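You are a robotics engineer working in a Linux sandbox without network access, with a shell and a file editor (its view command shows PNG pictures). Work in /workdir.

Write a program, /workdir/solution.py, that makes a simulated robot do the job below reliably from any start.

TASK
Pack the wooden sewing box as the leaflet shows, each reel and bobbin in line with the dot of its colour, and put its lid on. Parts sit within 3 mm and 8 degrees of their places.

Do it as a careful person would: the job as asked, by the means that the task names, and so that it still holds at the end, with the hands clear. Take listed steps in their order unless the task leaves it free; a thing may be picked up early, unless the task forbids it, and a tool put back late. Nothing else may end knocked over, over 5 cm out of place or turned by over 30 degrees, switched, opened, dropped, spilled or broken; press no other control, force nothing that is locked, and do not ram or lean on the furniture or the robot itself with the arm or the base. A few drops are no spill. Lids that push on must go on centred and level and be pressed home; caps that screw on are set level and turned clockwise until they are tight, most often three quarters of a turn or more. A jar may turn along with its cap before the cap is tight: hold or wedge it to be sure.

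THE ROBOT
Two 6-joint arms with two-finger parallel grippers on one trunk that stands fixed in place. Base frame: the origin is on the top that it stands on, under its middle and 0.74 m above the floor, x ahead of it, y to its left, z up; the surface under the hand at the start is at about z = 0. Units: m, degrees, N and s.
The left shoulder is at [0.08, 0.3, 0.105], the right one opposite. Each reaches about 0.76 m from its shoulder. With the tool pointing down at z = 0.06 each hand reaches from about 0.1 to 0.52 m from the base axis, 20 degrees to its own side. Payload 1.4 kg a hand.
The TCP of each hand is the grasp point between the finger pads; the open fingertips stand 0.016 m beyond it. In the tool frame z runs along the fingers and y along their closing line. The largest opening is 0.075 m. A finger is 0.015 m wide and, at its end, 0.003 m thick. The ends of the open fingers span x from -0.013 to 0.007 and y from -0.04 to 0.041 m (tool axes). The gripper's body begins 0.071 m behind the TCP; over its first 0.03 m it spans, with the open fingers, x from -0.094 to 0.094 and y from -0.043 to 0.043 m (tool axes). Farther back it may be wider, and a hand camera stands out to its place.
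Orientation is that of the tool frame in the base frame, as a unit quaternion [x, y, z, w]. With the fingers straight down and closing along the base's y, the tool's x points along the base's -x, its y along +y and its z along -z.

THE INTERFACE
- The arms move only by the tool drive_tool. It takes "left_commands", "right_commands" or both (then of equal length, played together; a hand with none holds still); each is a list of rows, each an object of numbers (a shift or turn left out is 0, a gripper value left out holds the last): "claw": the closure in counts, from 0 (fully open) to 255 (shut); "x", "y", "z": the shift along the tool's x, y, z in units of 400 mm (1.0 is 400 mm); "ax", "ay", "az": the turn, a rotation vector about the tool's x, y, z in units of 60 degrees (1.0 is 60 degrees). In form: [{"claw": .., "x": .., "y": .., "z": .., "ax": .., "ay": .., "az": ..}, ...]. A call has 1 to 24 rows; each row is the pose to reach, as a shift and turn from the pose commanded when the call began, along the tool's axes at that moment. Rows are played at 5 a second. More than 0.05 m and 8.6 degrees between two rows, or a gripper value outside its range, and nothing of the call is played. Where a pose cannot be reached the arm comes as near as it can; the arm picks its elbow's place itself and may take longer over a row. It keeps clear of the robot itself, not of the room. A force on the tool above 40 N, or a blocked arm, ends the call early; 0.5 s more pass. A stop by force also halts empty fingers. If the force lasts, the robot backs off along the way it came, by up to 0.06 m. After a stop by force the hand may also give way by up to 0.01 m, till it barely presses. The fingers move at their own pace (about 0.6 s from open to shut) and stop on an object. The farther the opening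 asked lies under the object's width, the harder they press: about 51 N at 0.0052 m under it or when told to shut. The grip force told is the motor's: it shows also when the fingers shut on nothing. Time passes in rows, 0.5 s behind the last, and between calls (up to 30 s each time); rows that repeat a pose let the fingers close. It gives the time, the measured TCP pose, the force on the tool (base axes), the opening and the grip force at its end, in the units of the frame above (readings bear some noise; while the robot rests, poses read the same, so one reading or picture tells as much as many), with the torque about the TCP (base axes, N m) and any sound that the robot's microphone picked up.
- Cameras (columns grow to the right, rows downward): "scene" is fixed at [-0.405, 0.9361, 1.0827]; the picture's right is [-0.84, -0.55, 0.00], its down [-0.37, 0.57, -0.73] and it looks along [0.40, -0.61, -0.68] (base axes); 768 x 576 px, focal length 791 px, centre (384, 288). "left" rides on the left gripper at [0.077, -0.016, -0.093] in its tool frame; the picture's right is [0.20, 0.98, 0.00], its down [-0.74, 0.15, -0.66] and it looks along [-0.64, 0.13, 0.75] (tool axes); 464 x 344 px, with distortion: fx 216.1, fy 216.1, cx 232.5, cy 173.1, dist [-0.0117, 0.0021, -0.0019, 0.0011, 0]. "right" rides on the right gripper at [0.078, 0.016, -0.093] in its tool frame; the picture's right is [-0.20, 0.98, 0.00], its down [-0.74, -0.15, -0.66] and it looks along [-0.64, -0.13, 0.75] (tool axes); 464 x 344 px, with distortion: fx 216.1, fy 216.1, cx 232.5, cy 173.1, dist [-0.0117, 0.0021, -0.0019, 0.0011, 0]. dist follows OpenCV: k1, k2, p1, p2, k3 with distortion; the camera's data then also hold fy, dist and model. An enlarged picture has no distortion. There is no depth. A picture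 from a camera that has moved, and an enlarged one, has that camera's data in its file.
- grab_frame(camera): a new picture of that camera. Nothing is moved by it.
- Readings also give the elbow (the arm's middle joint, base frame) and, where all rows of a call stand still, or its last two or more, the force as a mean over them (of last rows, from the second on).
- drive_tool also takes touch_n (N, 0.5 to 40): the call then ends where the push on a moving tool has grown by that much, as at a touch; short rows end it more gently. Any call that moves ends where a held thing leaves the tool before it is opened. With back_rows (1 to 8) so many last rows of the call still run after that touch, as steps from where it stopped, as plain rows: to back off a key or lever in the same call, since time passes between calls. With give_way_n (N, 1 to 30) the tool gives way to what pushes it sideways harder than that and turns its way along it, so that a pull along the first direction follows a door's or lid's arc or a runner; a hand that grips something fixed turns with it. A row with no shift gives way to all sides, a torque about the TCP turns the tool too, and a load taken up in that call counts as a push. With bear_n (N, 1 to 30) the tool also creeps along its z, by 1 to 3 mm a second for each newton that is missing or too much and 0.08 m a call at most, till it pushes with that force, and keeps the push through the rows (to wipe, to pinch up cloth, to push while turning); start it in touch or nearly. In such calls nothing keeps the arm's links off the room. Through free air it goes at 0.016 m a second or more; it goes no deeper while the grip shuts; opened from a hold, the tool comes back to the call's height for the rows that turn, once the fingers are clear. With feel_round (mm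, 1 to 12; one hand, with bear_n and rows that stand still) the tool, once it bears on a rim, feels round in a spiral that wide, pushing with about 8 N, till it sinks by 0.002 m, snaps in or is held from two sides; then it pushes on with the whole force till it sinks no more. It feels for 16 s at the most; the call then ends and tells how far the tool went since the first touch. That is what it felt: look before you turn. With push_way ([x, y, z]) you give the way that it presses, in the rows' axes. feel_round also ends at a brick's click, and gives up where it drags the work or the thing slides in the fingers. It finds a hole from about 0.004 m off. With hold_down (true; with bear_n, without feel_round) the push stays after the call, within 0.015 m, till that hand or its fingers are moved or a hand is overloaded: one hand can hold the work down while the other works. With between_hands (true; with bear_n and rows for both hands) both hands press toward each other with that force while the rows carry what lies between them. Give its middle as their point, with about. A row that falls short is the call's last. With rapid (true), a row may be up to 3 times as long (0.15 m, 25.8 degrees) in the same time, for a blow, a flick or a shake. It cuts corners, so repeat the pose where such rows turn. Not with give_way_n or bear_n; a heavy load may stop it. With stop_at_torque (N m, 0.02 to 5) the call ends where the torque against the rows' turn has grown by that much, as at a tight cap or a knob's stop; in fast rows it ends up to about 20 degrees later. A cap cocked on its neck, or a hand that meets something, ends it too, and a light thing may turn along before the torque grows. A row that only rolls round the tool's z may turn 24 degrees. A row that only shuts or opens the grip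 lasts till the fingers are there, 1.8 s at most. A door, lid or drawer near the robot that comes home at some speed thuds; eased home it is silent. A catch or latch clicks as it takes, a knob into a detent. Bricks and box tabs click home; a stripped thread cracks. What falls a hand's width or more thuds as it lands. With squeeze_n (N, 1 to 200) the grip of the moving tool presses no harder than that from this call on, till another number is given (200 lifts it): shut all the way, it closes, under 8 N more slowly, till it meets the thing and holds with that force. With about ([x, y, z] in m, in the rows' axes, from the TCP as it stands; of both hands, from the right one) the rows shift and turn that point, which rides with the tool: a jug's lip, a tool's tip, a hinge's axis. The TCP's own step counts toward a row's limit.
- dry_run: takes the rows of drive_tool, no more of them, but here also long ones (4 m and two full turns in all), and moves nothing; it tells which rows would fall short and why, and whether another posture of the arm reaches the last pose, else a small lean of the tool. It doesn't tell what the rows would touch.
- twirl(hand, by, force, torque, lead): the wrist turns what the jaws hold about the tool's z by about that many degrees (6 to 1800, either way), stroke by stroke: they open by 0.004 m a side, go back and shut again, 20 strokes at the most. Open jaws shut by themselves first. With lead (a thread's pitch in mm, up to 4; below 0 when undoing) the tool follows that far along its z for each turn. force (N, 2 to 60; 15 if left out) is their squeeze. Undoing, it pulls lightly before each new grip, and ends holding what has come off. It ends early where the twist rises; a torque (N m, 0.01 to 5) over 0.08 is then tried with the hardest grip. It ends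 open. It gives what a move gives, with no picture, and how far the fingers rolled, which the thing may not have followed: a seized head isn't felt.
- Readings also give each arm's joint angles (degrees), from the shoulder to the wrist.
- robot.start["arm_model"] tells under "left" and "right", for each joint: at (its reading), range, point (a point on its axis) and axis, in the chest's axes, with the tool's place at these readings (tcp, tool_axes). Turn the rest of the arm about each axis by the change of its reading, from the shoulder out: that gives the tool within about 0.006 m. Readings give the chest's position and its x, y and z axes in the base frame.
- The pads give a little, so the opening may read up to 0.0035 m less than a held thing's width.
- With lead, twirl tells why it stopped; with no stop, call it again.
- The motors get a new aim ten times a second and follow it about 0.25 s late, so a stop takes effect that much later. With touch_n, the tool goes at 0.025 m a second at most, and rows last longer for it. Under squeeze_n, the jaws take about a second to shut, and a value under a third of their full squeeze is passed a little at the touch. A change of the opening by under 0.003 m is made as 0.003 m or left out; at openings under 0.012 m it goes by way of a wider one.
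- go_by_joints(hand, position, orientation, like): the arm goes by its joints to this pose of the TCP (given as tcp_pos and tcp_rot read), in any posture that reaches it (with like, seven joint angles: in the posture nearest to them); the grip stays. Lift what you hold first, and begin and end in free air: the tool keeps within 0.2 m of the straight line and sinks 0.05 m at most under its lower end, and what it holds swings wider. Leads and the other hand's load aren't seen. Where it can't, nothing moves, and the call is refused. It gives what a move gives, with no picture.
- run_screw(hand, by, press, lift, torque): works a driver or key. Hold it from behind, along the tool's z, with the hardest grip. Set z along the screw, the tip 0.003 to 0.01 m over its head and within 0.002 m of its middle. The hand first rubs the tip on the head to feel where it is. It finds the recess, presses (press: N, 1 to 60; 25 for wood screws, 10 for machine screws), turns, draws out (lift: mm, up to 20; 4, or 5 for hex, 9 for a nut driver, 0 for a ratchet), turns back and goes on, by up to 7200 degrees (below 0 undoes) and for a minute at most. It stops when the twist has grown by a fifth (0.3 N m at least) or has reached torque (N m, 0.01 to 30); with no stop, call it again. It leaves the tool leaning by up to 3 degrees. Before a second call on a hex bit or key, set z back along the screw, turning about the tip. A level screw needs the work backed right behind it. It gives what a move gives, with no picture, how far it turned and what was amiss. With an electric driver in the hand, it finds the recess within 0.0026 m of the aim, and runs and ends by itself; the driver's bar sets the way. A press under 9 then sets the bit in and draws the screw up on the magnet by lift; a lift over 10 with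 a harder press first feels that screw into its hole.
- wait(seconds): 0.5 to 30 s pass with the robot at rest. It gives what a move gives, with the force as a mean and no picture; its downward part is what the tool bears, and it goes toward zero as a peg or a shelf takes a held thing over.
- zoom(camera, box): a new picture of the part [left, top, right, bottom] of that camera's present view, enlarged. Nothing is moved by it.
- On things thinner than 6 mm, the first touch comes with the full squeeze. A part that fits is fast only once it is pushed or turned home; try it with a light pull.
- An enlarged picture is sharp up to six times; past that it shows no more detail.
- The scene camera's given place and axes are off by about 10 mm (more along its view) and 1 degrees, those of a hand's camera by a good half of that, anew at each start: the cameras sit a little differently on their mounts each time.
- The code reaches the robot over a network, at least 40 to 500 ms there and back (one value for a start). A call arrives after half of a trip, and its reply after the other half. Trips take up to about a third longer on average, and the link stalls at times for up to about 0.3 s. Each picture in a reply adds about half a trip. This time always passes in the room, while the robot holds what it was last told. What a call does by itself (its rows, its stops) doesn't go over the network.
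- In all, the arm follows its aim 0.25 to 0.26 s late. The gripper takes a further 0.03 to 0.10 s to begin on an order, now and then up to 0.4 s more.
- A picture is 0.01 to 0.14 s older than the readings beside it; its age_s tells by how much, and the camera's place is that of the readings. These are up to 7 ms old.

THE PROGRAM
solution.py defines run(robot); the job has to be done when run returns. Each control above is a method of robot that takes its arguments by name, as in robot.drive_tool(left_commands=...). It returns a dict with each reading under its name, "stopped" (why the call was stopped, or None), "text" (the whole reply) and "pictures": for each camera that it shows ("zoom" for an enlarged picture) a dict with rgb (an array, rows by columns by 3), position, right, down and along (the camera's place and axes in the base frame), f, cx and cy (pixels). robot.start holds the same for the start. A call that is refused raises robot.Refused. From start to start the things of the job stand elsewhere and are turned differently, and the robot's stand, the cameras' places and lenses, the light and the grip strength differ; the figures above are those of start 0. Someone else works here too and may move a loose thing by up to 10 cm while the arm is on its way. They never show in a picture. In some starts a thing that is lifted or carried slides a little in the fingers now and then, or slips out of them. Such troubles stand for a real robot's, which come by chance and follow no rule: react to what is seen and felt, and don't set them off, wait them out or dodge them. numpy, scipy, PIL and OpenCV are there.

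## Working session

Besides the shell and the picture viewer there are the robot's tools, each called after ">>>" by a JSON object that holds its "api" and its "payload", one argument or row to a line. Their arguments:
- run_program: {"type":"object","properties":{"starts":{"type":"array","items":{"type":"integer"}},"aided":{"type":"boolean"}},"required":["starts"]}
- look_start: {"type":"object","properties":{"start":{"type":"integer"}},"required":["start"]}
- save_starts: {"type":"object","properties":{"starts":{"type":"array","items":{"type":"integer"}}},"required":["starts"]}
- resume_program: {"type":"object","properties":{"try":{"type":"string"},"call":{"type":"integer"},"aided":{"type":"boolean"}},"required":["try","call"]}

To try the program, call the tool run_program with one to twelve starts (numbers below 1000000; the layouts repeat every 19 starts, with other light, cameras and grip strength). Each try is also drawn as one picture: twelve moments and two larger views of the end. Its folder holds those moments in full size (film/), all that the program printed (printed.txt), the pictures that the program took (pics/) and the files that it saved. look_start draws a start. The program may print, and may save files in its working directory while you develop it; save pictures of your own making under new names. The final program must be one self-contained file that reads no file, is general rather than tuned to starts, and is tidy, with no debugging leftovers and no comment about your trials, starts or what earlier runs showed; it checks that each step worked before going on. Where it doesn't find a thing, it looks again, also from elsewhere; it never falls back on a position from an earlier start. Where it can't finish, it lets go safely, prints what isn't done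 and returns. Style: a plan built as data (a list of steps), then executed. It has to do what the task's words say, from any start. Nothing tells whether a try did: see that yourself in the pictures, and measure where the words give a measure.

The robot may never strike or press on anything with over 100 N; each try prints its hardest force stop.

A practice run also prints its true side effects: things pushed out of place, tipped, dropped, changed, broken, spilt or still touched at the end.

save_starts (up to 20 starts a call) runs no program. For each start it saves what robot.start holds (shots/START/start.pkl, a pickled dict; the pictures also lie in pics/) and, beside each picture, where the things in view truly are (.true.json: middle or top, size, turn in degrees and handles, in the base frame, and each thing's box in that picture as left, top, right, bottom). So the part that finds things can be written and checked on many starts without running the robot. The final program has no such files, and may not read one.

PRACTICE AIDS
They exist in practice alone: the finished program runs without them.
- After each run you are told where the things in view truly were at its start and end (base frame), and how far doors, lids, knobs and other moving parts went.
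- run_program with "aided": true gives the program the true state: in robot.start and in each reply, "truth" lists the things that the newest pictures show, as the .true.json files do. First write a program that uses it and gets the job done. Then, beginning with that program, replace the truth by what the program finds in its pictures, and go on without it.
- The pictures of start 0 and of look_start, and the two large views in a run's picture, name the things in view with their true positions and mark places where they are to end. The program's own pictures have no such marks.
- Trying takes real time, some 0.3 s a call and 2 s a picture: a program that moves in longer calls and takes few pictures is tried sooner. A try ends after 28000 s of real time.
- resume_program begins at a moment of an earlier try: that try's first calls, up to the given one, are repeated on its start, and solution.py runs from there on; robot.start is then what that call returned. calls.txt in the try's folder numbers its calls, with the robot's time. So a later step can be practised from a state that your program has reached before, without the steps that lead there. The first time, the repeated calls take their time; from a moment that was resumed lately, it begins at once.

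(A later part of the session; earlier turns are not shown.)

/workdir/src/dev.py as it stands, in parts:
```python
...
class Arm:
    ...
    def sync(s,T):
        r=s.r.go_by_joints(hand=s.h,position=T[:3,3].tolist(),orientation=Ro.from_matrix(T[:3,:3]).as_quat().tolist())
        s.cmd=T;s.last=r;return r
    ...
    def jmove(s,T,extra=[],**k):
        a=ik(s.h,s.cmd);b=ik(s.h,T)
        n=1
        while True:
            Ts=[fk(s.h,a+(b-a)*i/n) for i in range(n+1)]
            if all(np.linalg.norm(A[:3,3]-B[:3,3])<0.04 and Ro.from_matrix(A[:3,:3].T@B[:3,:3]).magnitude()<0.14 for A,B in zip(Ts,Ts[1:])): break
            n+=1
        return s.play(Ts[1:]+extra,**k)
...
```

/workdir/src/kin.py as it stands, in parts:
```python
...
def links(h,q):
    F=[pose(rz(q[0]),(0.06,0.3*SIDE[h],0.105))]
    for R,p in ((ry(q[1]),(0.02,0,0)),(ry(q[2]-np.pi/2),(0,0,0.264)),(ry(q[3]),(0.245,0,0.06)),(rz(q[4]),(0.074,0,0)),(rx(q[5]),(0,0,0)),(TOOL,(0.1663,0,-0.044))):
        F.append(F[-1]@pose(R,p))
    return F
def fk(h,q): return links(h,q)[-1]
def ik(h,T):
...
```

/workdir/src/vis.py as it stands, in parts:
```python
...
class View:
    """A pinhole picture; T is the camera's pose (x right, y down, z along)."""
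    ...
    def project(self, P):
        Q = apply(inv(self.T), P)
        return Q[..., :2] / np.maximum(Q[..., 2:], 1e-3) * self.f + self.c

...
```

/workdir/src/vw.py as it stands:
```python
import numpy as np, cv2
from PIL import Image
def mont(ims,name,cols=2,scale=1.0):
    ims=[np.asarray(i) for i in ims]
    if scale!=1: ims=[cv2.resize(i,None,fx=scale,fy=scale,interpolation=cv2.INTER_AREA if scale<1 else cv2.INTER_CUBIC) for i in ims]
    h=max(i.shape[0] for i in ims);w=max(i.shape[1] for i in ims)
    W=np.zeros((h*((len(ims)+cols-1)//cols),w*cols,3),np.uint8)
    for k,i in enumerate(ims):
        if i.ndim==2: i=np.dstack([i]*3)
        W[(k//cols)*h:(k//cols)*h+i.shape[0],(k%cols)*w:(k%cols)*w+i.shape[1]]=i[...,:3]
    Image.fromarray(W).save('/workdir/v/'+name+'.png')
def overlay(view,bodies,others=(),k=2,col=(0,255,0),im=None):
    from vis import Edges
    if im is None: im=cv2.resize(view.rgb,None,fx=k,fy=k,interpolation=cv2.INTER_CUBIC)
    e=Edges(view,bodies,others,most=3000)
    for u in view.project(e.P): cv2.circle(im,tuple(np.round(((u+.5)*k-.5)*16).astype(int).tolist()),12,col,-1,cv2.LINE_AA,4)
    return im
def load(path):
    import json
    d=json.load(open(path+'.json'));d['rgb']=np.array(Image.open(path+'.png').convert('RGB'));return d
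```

View /workdir/v/a.png

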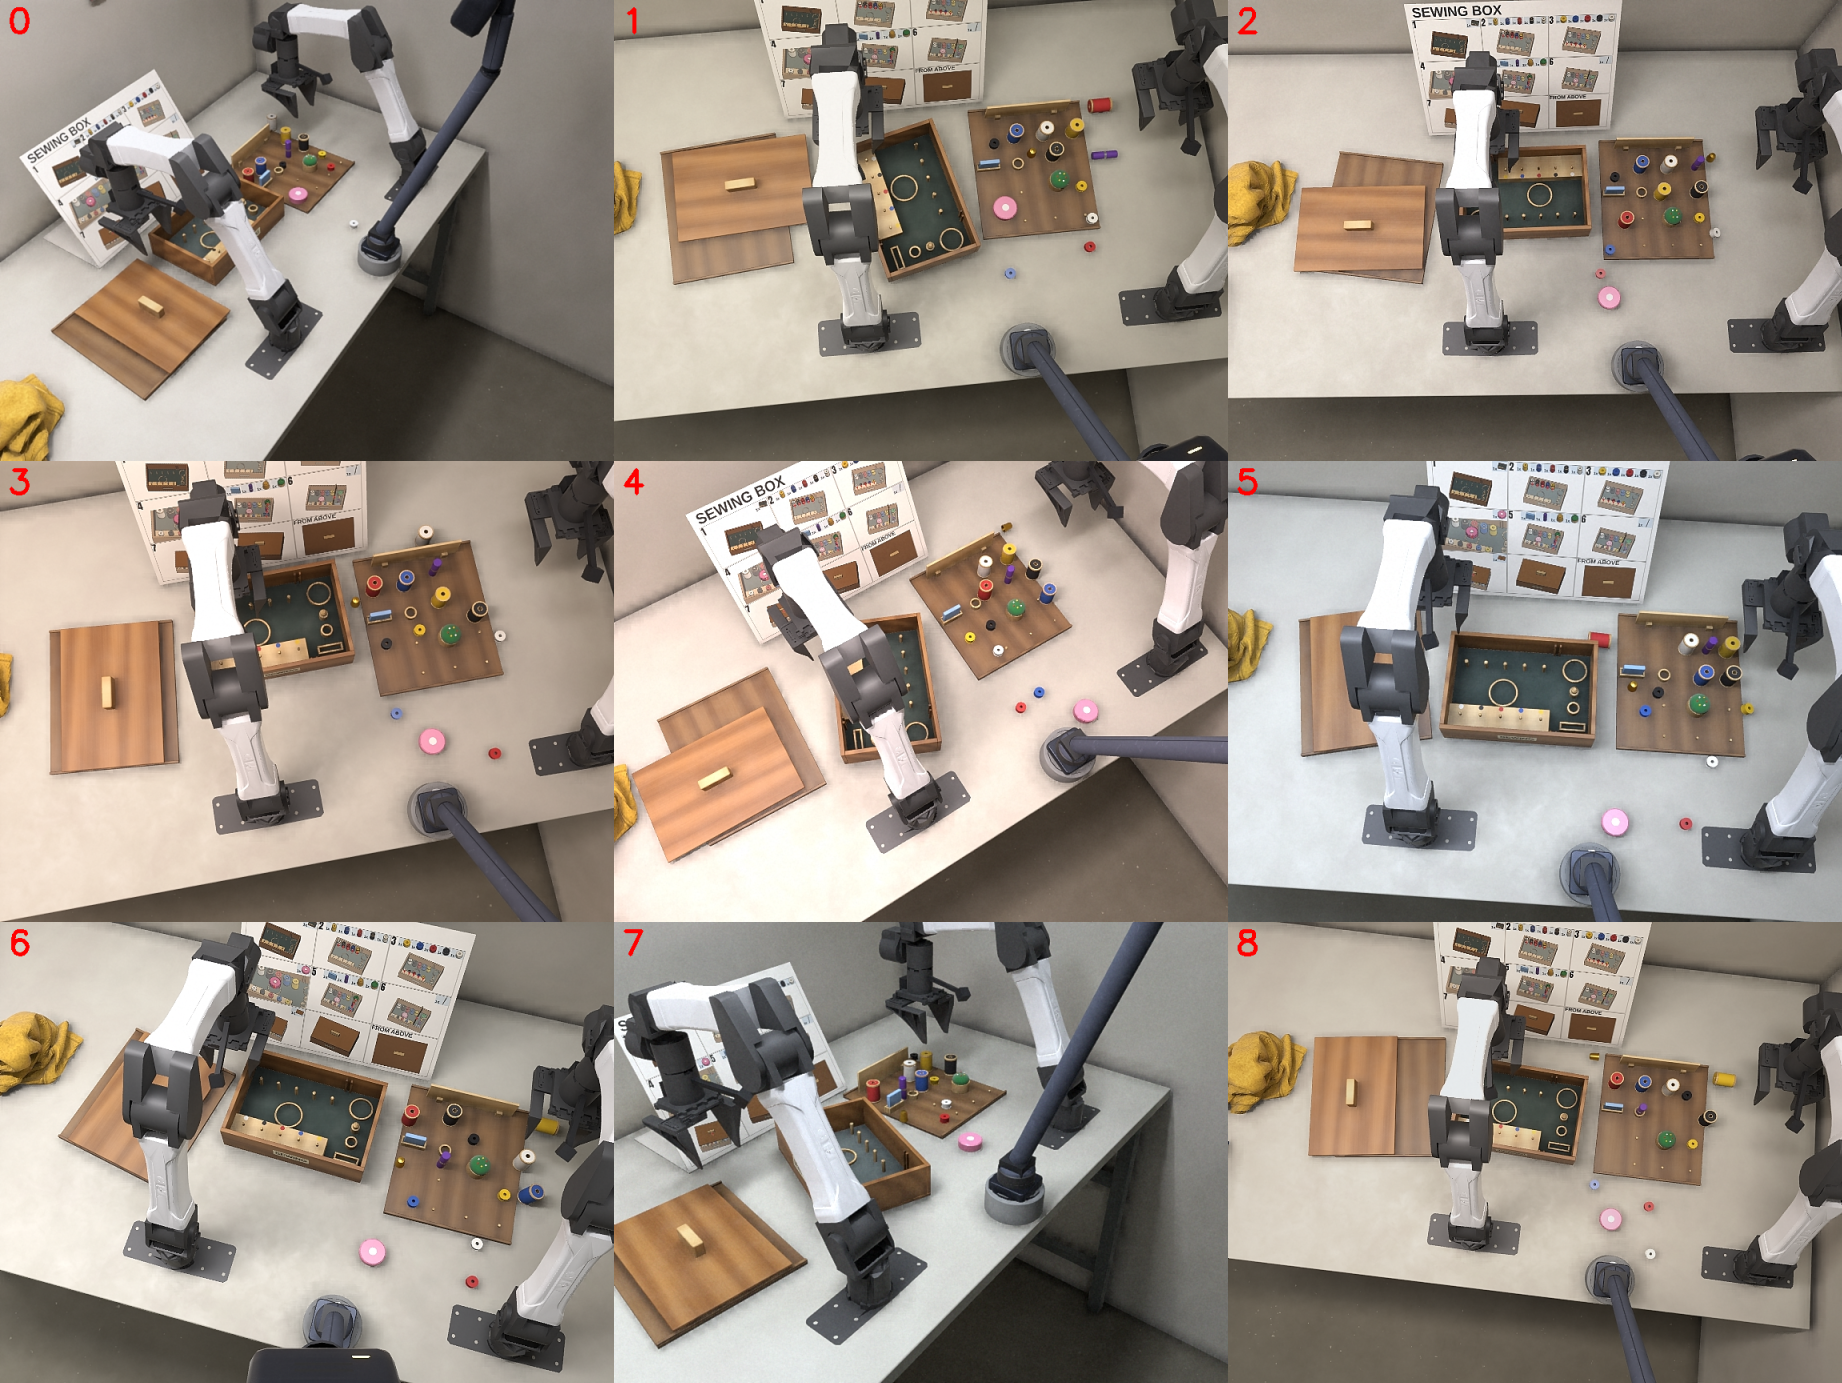

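View /workdir/v/b.png

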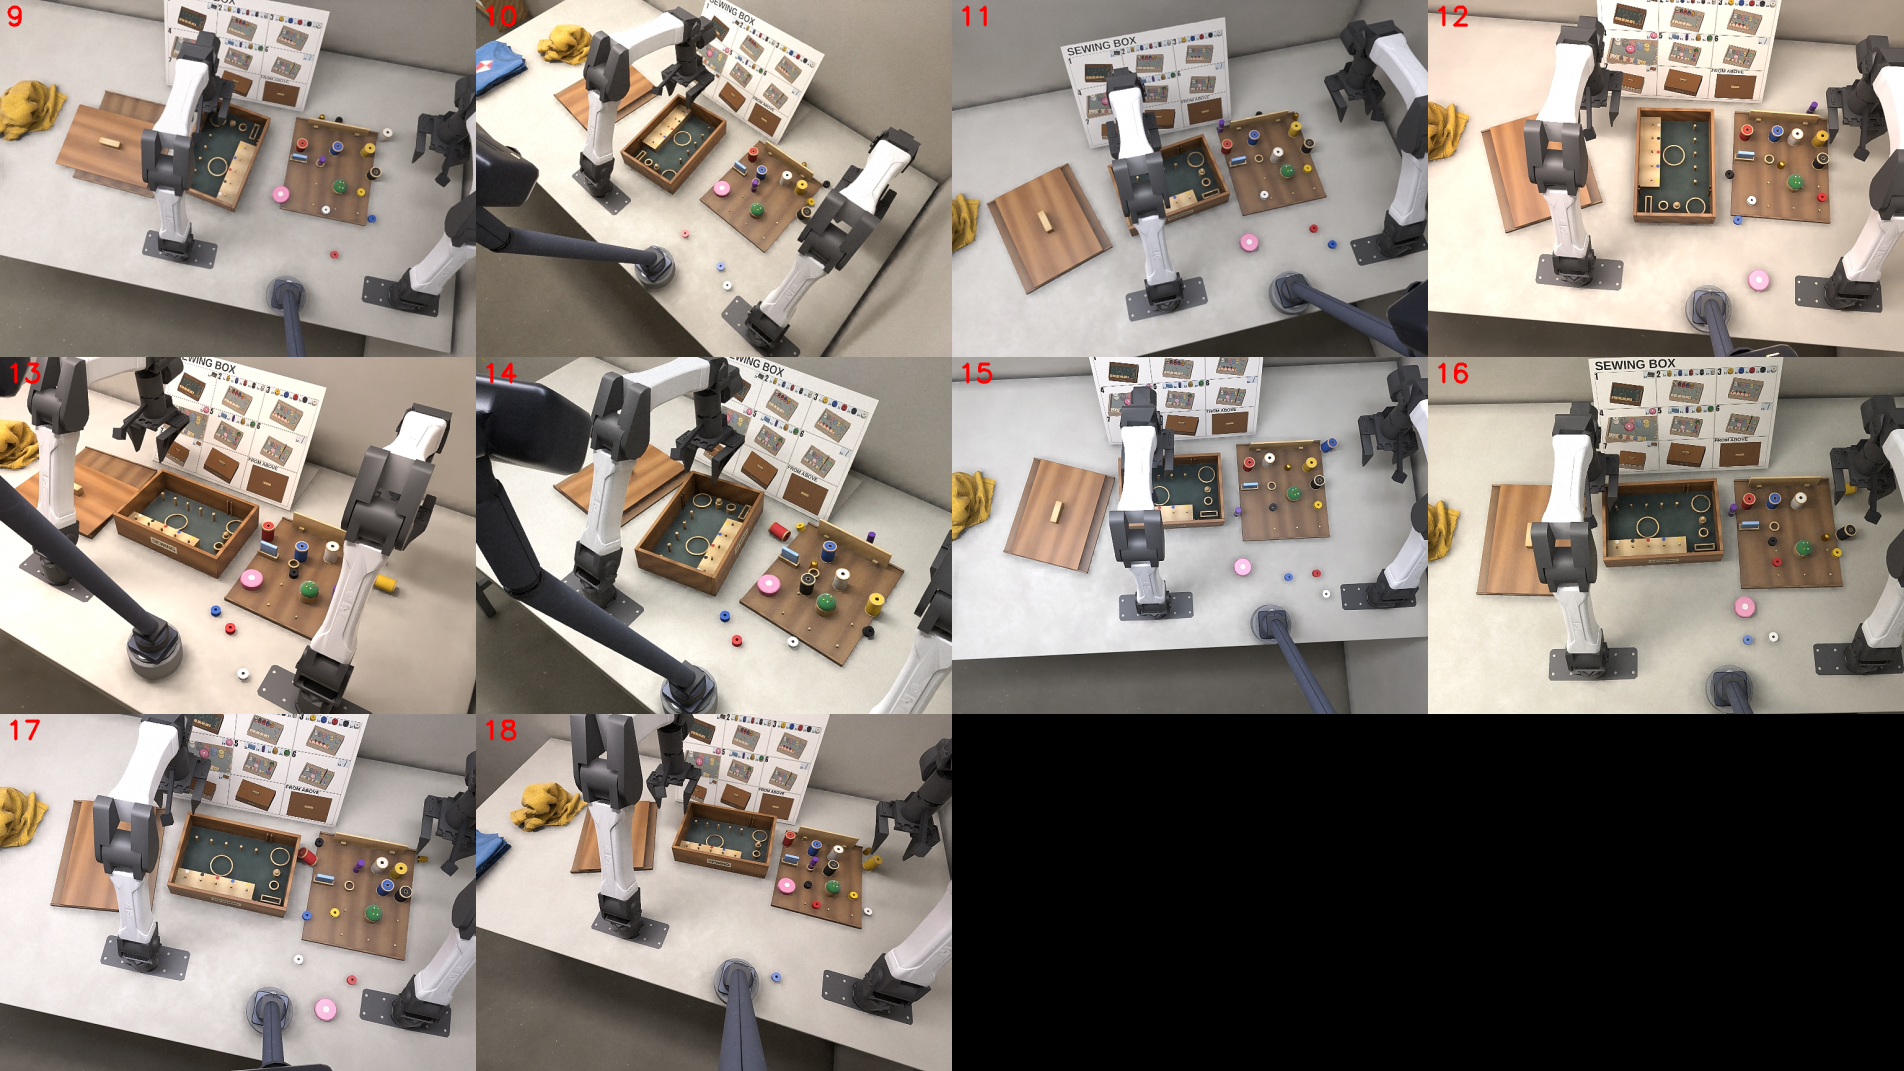

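```bash
cd /workdir && cat > t.py <<'E'
import sys; sys.path.insert(0,'src')
from vw import *
from vis import *
import pickle
o=pickle.load(open('runs/005_start5/grip.pkl','rb'))
p,Ts=pickle.load(open('boxfit2.pkl','rb'))
ims=[]
for k in [('side',0,0),('side',90,0),('side',-90,0),('side',90,255)]:
    T,pic=o[k];v=View(pic);im=v.rgb.copy()
    ims.append(im)
mont(ims,'a',2,1)
E
python t.py
cat > solution.py <<'E'
import sys,os; sys.path.insert(0,'/workdir/src')
from dev import *
from vis import *
def zoom(robot,cam,v,P):
    uv=v.project(np.array(P))+0.5; lo,hi=np.clip(uv.min(0),0,v.size),np.clip(uv.max(0),0,v.size)
    w=min(max((hi-lo)[0],(hi-lo)[1]*4/3,v.size[0]/6),v.size[0],v.size[1]*4/3);s=np.array([w,w*.75])
    lo=np.clip((lo+hi)/2-s/2,0,v.size-s)
    r=robot.zoom(camera=cam,box=[int(x) for x in np.r_[lo,lo+s]])
    return dict(pic=r['pictures']['zoom'],truth=r.get('truth'))
def rect(x0,x1,y0,y1): return [(x,y,z) for x in (x0,x1) for y in (y0,y1) for z in (0,.05)]
def run(robot):
    t0=time.time()
    L=Arm(robot,'left'); R=Arm(robot,'right'); out={'truth':robot.start['truth']}
    sv=View(robot.start['pictures']['scene'])
    def full(cam):
        r=robot.grab_frame(camera=cam);return dict(pic=r['pictures'][cam],truth=r.get('truth'))
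    def Q(A,*q):
        A.jmove(fk(A.h,np.radians(q)),extra=[fk(A.h,np.radians(q))])
    L.sync(fk('left',np.radians([0,-5,105,55,0,0])));R.sync(fk('right',np.radians([0,-5,105,55,0,0])))
    def hand(A,name):
        out[name]=full(A.h);out[name].update(T=A.T(),op=A.last[A.h+'_opening'])
    Q(R,0,-35,125,70,0,0)
    if sv.T[1,3]>0.6: Q(L,140,-20,115,60,0,0)
    else: Q(L,90,-35,125,70,0,0)
    out['q']={A.h:ik(A.h,A.T()) for A in (L,R)}
    out['scene']=full('scene')
    for k,b in dict(far=(.27,.55,-.36,.1),near=(.02,.32,-.36,.1),box=(.14,.54,-.07,.42),lid=(.14,.54,.25,.72),leaf=(.5,.9,-.1,.5)).items(): out[k]=zoom(robot,'scene',sv,rect(*b))
    for A in (L,R):
        hand(A,A.h+'park');out[A.h+'fing']=dict(pic=robot.zoom(camera=A.h,box=[100,90,380,300])['pictures']['zoom'],op=A.last[A.h+'_opening'],T=A.T())
    for i,q in enumerate([(25,-20,110,80,0,0),(25,10,85,80,0,0),(60,-5,100,80,0,0)]):
        Q(R,*q);hand(R,f'right{i}')
    Q(R,0,-35,125,70,0,0)
    for i,q in enumerate([(30,-20,110,80,0,0),(-25,-20,110,80,0,0),(-55,10,85,80,0,0)]):
        Q(L,*q);hand(L,f'left{i}')
    pickle.dump(out,open('survey.pkl','wb'));print(time.time()-t0,L.last['time'],time.strftime('%X'))
E
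python - <<'E'
import sys; sys.path.insert(0,'/workdir/src')
from dev import *
for q in [(0,-5,105,55,0,0),(0,-35,125,70,0,0),(25,-20,110,80,0,0),(25,10,85,80,0,0),(60,-5,100,80,0,0),(140,-20,115,60,0,0)]:
    F=links('right',np.radians(q));print(q,F[-1][:3,3],F[2][:3,3])
E
```

```text
(0, -5, 105, 55, 0, 0) [ 0.3704 -0.3     0.1482] [ 0.057 -0.3    0.368]
(0, -35, 125, 70, 0, 0) [ 0.2144 -0.3     0.1404] [-0.0714 -0.3     0.3213]
(25, -20, 110, 80, 0, 0) [ 0.2169 -0.2268  0.1688] [-0.0037 -0.3297  0.3531]
(25, 10, 85, 80, 0, 0) [ 0.3249 -0.1765  0.1602] [ 0.1197 -0.2722  0.365 ]
(60, -5, 100, 80, 0, 0) [ 0.1717 -0.1065  0.1632] [ 0.0585 -0.3026  0.368 ]
(140, -20, 115, 60, 0, 0) [-0.1244 -0.1453  0.1551] [ 0.1138 -0.3452  0.3531]
```

View /workdir/v/a.png

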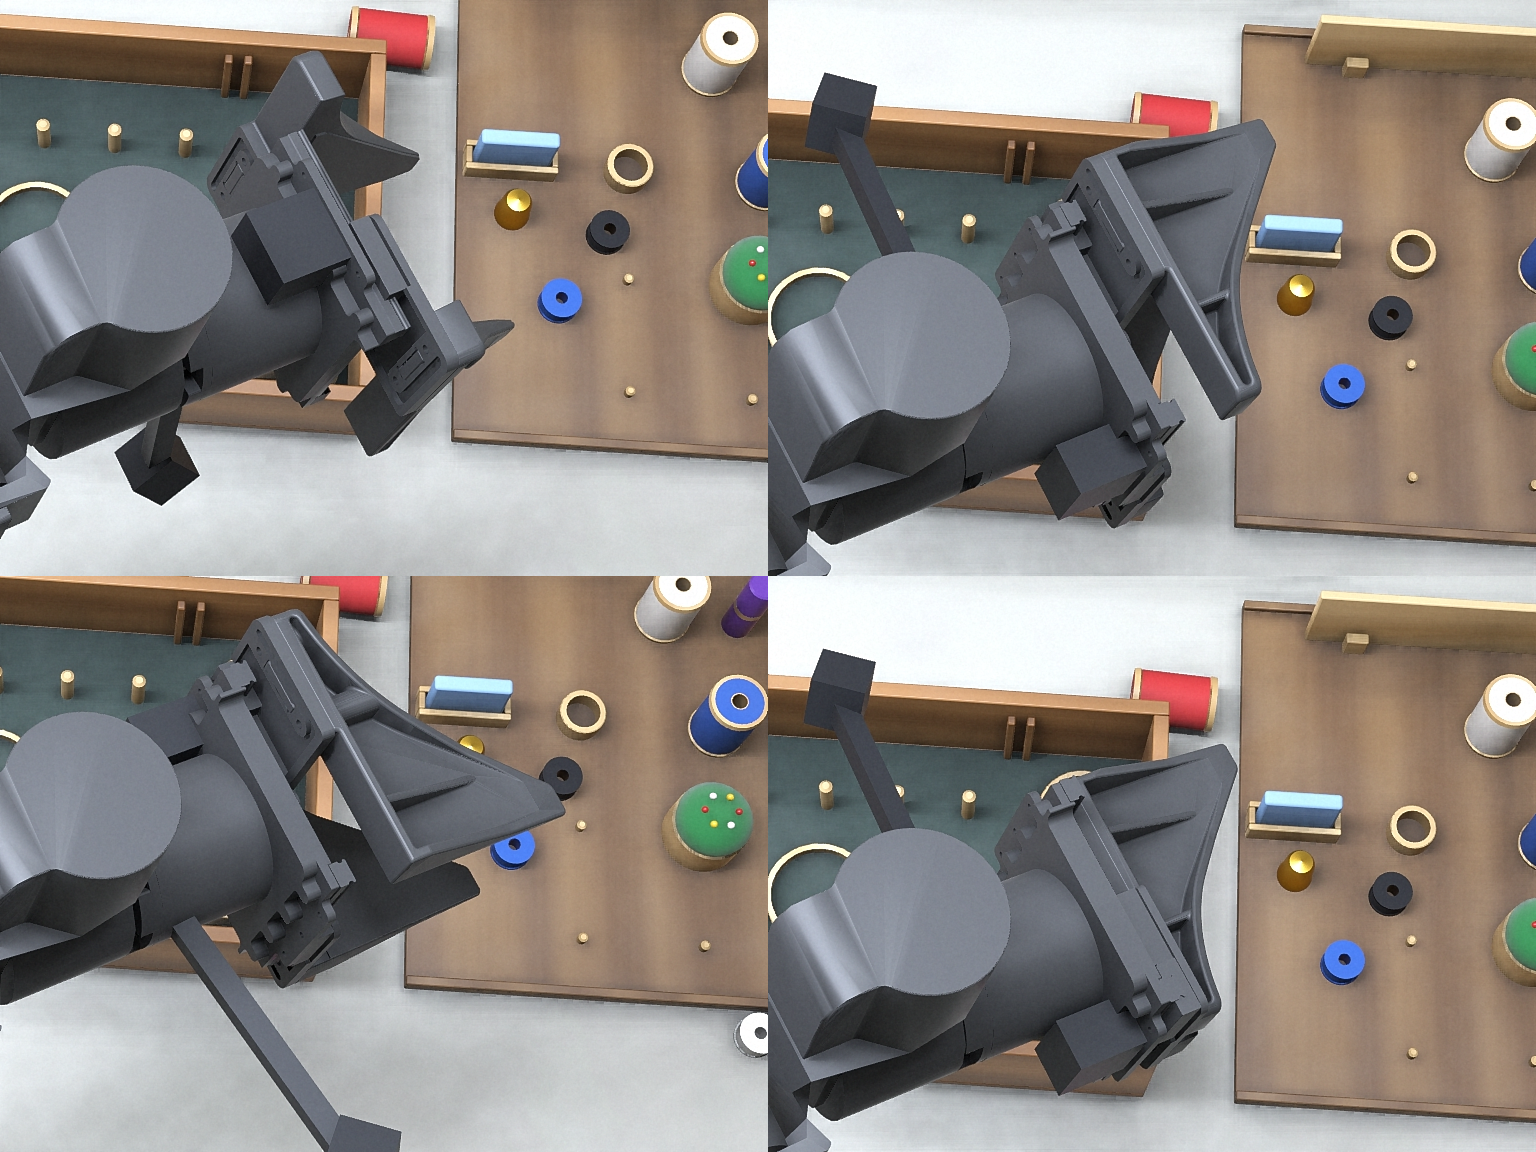

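>>> {"api": "run_program", "payload": {
  "starts": [0,1,2,4,7,13],
  "aided": true
}}

```text
start 0: the program ran to its end; ended at 26 s after 27 calls; force stops 0; side effects: none; picture: runs/006_start0/film.png
truly, at the start (base frame, m): wooden sewing box middle [0.365, 0.13, 0.034], turned -90.0 degrees; cotton reel middle [0.512, -0.3, 0.022], turned -55.0 degrees; plastic bobbin middle [0.106, -0.069, 0.006], turned 118.0 degrees; cotton reel middle [0.375, -0.258, 0.028], turned -90.0 degrees; plastic bobbin middle [0.381, -0.162, 0.012], turned 155.0 degrees; cotton reel middle [0.415, -0.055, 0.028], turned 77.0 degrees; plastic bobbin middle [0.266, -0.224, 0.012], turned -117.0 degrees; cotton reel middle [0.414, -0.109, 0.028], turned 5.0 degrees; cotton reel middle [0.435, -0.258, 0.028], turned -90.0 degrees; plastic bobbin middle [0.315, -0.258, 0.012], turned -90.0 degrees; pink tape measure middle [0.275, -0.077, 0.015], turned 57.0 degrees; green pincushion middle [0.315, -0.196, 0.026], turned -90.0 degrees; purple needle tube middle [0.393, -0.208, 0.032], turned 159.0 degrees; blue marking chalk middle [0.375, -0.072, 0.026], turned -90.0 degrees; wooden divider middle [0.487, -0.165, 0.031], turned 0.0 degrees; sewing box lid middle [0.333, 0.403, 0.024], turned 179.0 degrees
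truly, at the end (base frame, m): wooden sewing box middle [0.365, 0.13, 0.034], turned -90.0 degrees; cotton reel middle [0.512, -0.3, 0.022], turned -55.0 degrees; plastic bobbin middle [0.106, -0.069, 0.006], turned 118.0 degrees; cotton reel middle [0.375, -0.258, 0.028], turned -90.0 degrees; plastic bobbin middle [0.381, -0.162, 0.012], turned 155.0 degrees; cotton reel middle [0.415, -0.055, 0.028], turned 77.0 degrees; plastic bobbin middle [0.266, -0.224, 0.012], turned -117.0 degrees; cotton reel middle [0.414, -0.109, 0.028], turned 5.0 degrees; cotton reel middle [0.435, -0.258, 0.028], turned -90.0 degrees; plastic bobbin middle [0.315, -0.258, 0.012], turned -90.0 degrees; pink tape measure middle [0.275, -0.077, 0.015], turned 57.0 degrees; green pincushion middle [0.315, -0.196, 0.026], turned -90.0 degrees; brass thimble middle [0.335, -0.035, 0.011], turned -16.0 degrees; purple needle tube middle [0.393, -0.208, 0.032], turned 159.0 degrees; blue marking chalk middle [0.375, -0.072, 0.026], turned -90.0 degrees; wooden divider middle [0.487, -0.165, 0.031], turned 0.0 degrees
45.93215560913086 25.9 01:17:10

start 1: the program ran to its end; ended at 33 s after 27 calls; force stops 0; side effects: none; picture: runs/006_start1/film.png
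truly, at the start (base frame, m): wooden sewing box middle [0.314, 0.195, 0.034], turned -166.0 degrees; cotton reel middle [0.435, -0.096, 0.028], turned -90.0 degrees; plastic bobbin middle [0.246, -0.169, 0.012], turned 125.0 degrees; cotton reel middle [0.388, -0.109, 0.028], turned 11.0 degrees; plastic bobbin middle [0.424, 0.009, 0.012], turned 125.0 degrees; cotton reel middle [0.487, -0.224, 0.015], turned -180.0 degrees; plastic bobbin middle [0.189, -0.157, 0.006], turned 98.0 degrees; cotton reel middle [0.435, -0.034, 0.028], turned -90.0 degrees; plastic bobbin middle [0.151, 0.01, 0.006], turned -131.0 degrees; cotton reel middle [0.435, -0.158, 0.028], turned -90.0 degrees; plastic bobbin middle [0.315, -0.158, 0.012], turned -90.0 degrees; pink tape measure middle [0.283, 0.005, 0.015], turned -4.0 degrees; green pincushion middle [0.329, -0.111, 0.026], turned 77.0 degrees; brass thimble middle [0.396, -0.066, 0.017], turned 108.0 degrees; purple needle tube middle [0.379, -0.218, 0.008], turned -1.0 degrees; blue marking chalk middle [0.375, 0.028, 0.026], turned -90.0 degrees
truly, at the end (base frame, m): wooden sewing box middle [0.314, 0.195, 0.034], turned -166.0 degrees; cotton reel middle [0.435, -0.096, 0.028], turned -90.0 degrees; plastic bobbin middle [0.246, -0.169, 0.012], turned 125.0 degrees; cotton reel middle [0.388, -0.109, 0.028], turned 11.0 degrees; plastic bobbin middle [0.424, 0.009, 0.012], turned 125.0 degrees; cotton reel middle [0.487, -0.224, 0.015], turned -180.0 degrees; plastic bobbin middle [0.189, -0.157, 0.006], turned 98.0 degrees; cotton reel middle [0.435, -0.034, 0.028], turned -90.0 degrees; plastic bobbin middle [0.151, 0.01, 0.006], turned -131.0 degrees; cotton reel middle [0.435, -0.158, 0.028], turned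 -90.0 degrees; plastic bobbin middle [0.315, -0.158, 0.012], turned -90.0 degrees; pink tape measure middle [0.283, 0.005, 0.015], turned -4.0 degrees; green pincushion middle [0.329, -0.111, 0.026], turned 77.0 degrees; brass thimble middle [0.396, -0.066, 0.017], turned 108.0 degrees; purple needle tube middle [0.379, -0.218, 0.008], turned -1.0 degrees; blue marking chalk middle [0.375, 0.028, 0.026], turned -90.0 degrees
54.44004011154175 32.1 01:17:19

start 2: the program ran to its end; ended at 35 s after 27 calls; force stops 0; side effects: none; picture: runs/006_start2/film.png
truly, at the start (base frame, m): wooden sewing box middle [0.369, 0.227, 0.034], turned 92.0 degrees; cotton reel middle [0.435, -0.096, 0.028], turned -90.0 degrees; plastic bobbin middle [0.281, -0.19, 0.01], turned 84.0 degrees; cotton reel middle [0.375, -0.158, 0.028], turned -90.0 degrees; plastic bobbin middle [0.413, 0.023, 0.012], turned 104.0 degrees; cotton reel middle [0.307, 0.007, 0.028], turned -77.0 degrees; plastic bobbin middle [0.194, 0.064, 0.006], turned 98.0 degrees; cotton reel middle [0.435, -0.034, 0.028], turned -90.0 degrees; plastic bobbin middle [0.245, 0.042, 0.012], turned -120.0 degrees; cotton reel middle [0.371, -0.077, 0.028], turned 51.0 degrees; plastic bobbin middle [0.315, -0.158, 0.012], turned -90.0 degrees; pink tape measure middle [0.141, 0.049, 0.009], turned -94.0 degrees; green pincushion middle [0.315, -0.096, 0.026], turned -90.0 degrees; brass thimble middle [0.46, -0.2, 0.011], turned 24.0 degrees; purple needle tube middle [0.436, -0.16, 0.032], turned -32.0 degrees; blue marking chalk middle [0.375, 0.028, 0.026], turned -90.0 degrees
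truly, at the end (base frame, m): wooden sewing box middle [0.369, 0.227, 0.034], turned 92.0 degrees; cotton reel middle [0.435, -0.096, 0.028], turned -90.0 degrees; plastic bobbin middle [0.281, -0.19, 0.01], turned 84.0 degrees; cotton reel middle [0.375, -0.158, 0.028], turned -90.0 degrees; plastic bobbin middle [0.413, 0.023, 0.012], turned 104.0 degrees; cotton reel middle [0.307, 0.007, 0.028], turned -77.0 degrees; plastic bobbin middle [0.194, 0.064, 0.006], turned 98.0 degrees; cotton reel middle [0.435, -0.034, 0.028], turned -90.0 degrees; plastic bobbin middle [0.245, 0.042, 0.012], turned -120.0 degrees; cotton reel middle [0.371, -0.077, 0.028], turned 51.0 degrees; plastic bobbin middle [0.315, -0.158, 0.012], turned -90.0 degrees; pink tape measure middle [0.141, 0.049, 0.009], turned -94.0 degrees; green pincushion middle [0.315, -0.096, 0.026], turned -90.0 degrees; brass thimble middle [0.46, -0.2, 0.011], turned 24.0 degrees; purple needle tube middle [0.436, -0.16, 0.032], turned -32.0 degrees; blue marking chalk middle [0.375, 0.028, 0.026], turned -90.0 degrees
55.544079303741455 33.7 01:17:20

start 4: the program ran to its end; ended at 22 s after 27 calls; force stops 0; side effects: none; picture: runs/006_start4/film.png
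truly, at the start (base frame, m): wooden sewing box middle [0.303, 0.236, 0.034], turned 157.0 degrees; cotton reel middle [0.435, -0.096, 0.028], turned -90.0 degrees; plastic bobbin middle [0.257, -0.014, 0.012], turned -123.0 degrees; cotton reel middle [0.374, -0.184, 0.028], turned -135.0 degrees; plastic bobbin middle [0.315, -0.034, 0.012], turned -90.0 degrees; cotton reel middle [0.385, -0.064, 0.028], turned 148.0 degrees; plastic bobbin middle [0.13, 0.016, 0.006], turned -82.0 degrees; cotton reel middle [0.309, -0.174, 0.028], turned 120.0 degrees; plastic bobbin middle [0.138, -0.035, 0.006], turned 156.0 degrees; cotton reel middle [0.435, -0.158, 0.028], turned -90.0 degrees; plastic bobbin middle [0.313, 0.02, 0.012], turned -22.0 degrees; pink tape measure middle [0.056, -0.091, 0.009], turned -8.0 degrees; green pincushion middle [0.315, -0.096, 0.026], turned -90.0 degrees; brass thimble middle [0.508, -0.209, 0.008], turned -1.0 degrees; purple needle tube middle [0.389, -0.129, 0.032], turned 165.0 degrees; blue marking chalk middle [0.375, 0.028, 0.026], turned -90.0 degrees
truly, at the end (base frame, m): wooden sewing box middle [0.303, 0.236, 0.034], turned 157.0 degrees; cotton reel middle [0.435, -0.096, 0.028], turned -90.0 degrees; plastic bobbin middle [0.257, -0.014, 0.012], turned -123.0 degrees; cotton reel middle [0.374, -0.184, 0.028], turned -135.0 degrees; plastic bobbin middle [0.315, -0.034, 0.012], turned -90.0 degrees; cotton reel middle [0.385, -0.064, 0.028], turned 148.0 degrees; plastic bobbin middle [0.13, 0.016, 0.006], turned -82.0 degrees; cotton reel middle [0.309, -0.174, 0.028], turned 120.0 degrees; plastic bobbin middle [0.138, -0.035, 0.006], turned 156.0 degrees; cotton reel middle [0.435, -0.158, 0.028], turned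 -90.0 degrees; plastic bobbin middle [0.313, 0.02, 0.012], turned -22.0 degrees; pink tape measure middle [0.056, -0.091, 0.009], turned -8.0 degrees; green pincushion middle [0.315, -0.096, 0.026], turned -90.0 degrees; brass thimble middle [0.508, -0.209, 0.008], turned -1.0 degrees; purple needle tube middle [0.389, -0.129, 0.032], turned 165.0 degrees; blue marking chalk middle [0.375, 0.028, 0.026], turned -90.0 degrees
42.04969620704651 22.3 01:17:04

start 7: the program ran to its end; ended at 27 s after 27 calls; force stops 0; side effects: none; picture: runs/006_start7/film.png
truly, at the start (base frame, m): wooden sewing box middle [0.294, 0.098, 0.034], turned 157.0 degrees; cotton reel middle [0.435, -0.246, 0.028], turned -90.0 degrees; plastic bobbin middle [0.293, -0.198, 0.012], turned -120.0 degrees; cotton reel middle [0.379, -0.329, 0.028], turned -54.0 degrees; plastic bobbin middle [0.506, -0.348, 0.006], turned -4.0 degrees; cotton reel middle [0.435, -0.122, 0.028], turned -90.0 degrees; plastic bobbin middle [0.26, -0.148, 0.012], turned 58.0 degrees; cotton reel middle [0.381, -0.223, 0.028], turned 119.0 degrees; cotton reel middle [0.435, -0.308, 0.028], turned -90.0 degrees; plastic bobbin middle [0.38, -0.268, 0.012], turned 3.0 degrees; pink tape measure middle [0.169, -0.111, 0.009], turned 161.0 degrees; green pincushion middle [0.313, -0.278, 0.026], turned -52.0 degrees; brass thimble middle [0.329, -0.098, 0.017], turned -93.0 degrees; purple needle tube middle [0.389, -0.168, 0.032], turned 147.0 degrees; blue marking chalk middle [0.375, -0.122, 0.026], turned -90.0 degrees; wooden divider middle [0.487, -0.215, 0.031], turned 0.0 degrees
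truly, at the end (base frame, m): wooden sewing box middle [0.294, 0.098, 0.034], turned 157.0 degrees; cotton reel middle [0.435, -0.246, 0.028], turned -90.0 degrees; plastic bobbin middle [0.293, -0.198, 0.012], turned -120.0 degrees; cotton reel middle [0.379, -0.329, 0.028], turned -54.0 degrees; plastic bobbin middle [0.506, -0.348, 0.006], turned -4.0 degrees; cotton reel middle [0.435, -0.122, 0.028], turned -90.0 degrees; plastic bobbin middle [0.26, -0.148, 0.012], turned 58.0 degrees; cotton reel middle [0.381, -0.223, 0.028], turned 119.0 degrees; plastic bobbin middle [0.08, -0.159, 0.006], turned -80.0 degrees; cotton reel middle [0.435, -0.308, 0.028], turned -90.0 degrees; plastic bobbin middle [0.38, -0.268, 0.012], turned 3.0 degrees; pink tape measure middle [0.169, -0.111, 0.009], turned 161.0 degrees; green pincushion middle [0.313, -0.278, 0.026], turned -52.0 degrees; brass thimble middle [0.329, -0.098, 0.017], turned -93.0 degrees; purple needle tube middle [0.389, -0.168, 0.032], turned 147.0 degrees; blue marking chalk middle [0.375, -0.122, 0.026], turned -90.0 degrees
46.56614828109741 27.2 01:17:31

start 13: the program ran to its end; ended at 23 s after 27 calls; force stops 0; side effects: none; picture: runs/006_start13/film.png
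truly, at the start (base frame, m): wooden sewing box middle [0.31, 0.132, 0.034], turned -90.0 degrees; cotton reel middle [0.385, -0.196, 0.028], turned -90.0 degrees; plastic bobbin middle [0.044, -0.164, 0.006], turned -122.0 degrees; cotton reel middle [0.325, -0.258, 0.028], turned -90.0 degrees; plastic bobbin middle [0.303, -0.145, 0.012], turned -149.0 degrees; cotton reel middle [0.372, -0.046, 0.028], turned -157.0 degrees; plastic bobbin middle [0.118, -0.094, 0.006], turned -106.0 degrees; cotton reel middle [0.352, -0.138, 0.028], turned -100.0 degrees; plastic bobbin middle [0.14, -0.047, 0.006], turned -159.0 degrees; cotton reel middle [0.373, -0.325, 0.015], turned 1.0 degrees; pink tape measure middle [0.24, -0.075, 0.015], turned -90.0 degrees; green pincushion middle [0.265, -0.196, 0.026], turned -90.0 degrees; brass thimble middle [0.438, -0.298, 0.011], turned 132.0 degrees; purple needle tube middle [0.278, -0.249, 0.032], turned 9.0 degrees; blue marking chalk middle [0.325, -0.072, 0.026], turned -90.0 degrees; wooden divider middle [0.437, -0.165, 0.031], turned 0.0 degrees
truly, at the end (base frame, m): wooden sewing box middle [0.31, 0.132, 0.034], turned -90.0 degrees; cotton reel middle [0.385, -0.196, 0.028], turned -90.0 degrees; plastic bobbin middle [0.044, -0.164, 0.006], turned -122.0 degrees; cotton reel middle [0.325, -0.258, 0.028], turned -90.0 degrees; plastic bobbin middle [0.303, -0.145, 0.012], turned -149.0 degrees; cotton reel middle [0.372, -0.046, 0.028], turned -157.0 degrees; plastic bobbin middle [0.118, -0.094, 0.006], turned -106.0 degrees; cotton reel middle [0.352, -0.138, 0.028], turned -100.0 degrees; plastic bobbin middle [0.14, -0.047, 0.006], turned -159.0 degrees; cotton reel middle [0.373, -0.325, 0.015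], turned 1.0 degrees; plastic bobbin middle [0.287, -0.289, 0.01], turned 73.0 degrees; pink tape measure middle [0.24, -0.075, 0.015], turned -90.0 degrees; green pincushion middle [0.265, -0.196, 0.026], turned -90.0 degrees; brass thimble middle [0.438, -0.298, 0.011], turned 132.0 degrees; purple needle tube middle [0.278, -0.249, 0.032], turned 9.0 degrees; blue marking chalk middle [0.325, -0.072, 0.026], turned -90.0 degrees
42.1938579082489 23.1 01:17:25
```

```bash
cd /workdir && cat > t.py <<'E'
import sys; sys.path.insert(0,'src')
from vw import *
import pickle
ims=[]
for s in (0,1,13):
    o=pickle.load(open(f'runs/006_start{s}/survey.pkl','rb'))
    ims+=[o[k]['pic']['rgb'] for k in ('scene','far','near')]
mont(ims,'a',3,.85)
ims=[]
for s in (1,4):
    o=pickle.load(open(f'runs/006_start{s}/survey.pkl','rb'))
    ims+=[o[k]['pic']['rgb'] for k in ('leftfing','rightfing','right0','right1','right2','left0','left1','left2')]
mont(ims,'b',4,1)
E
python t.py
```

```text
(no output)
```

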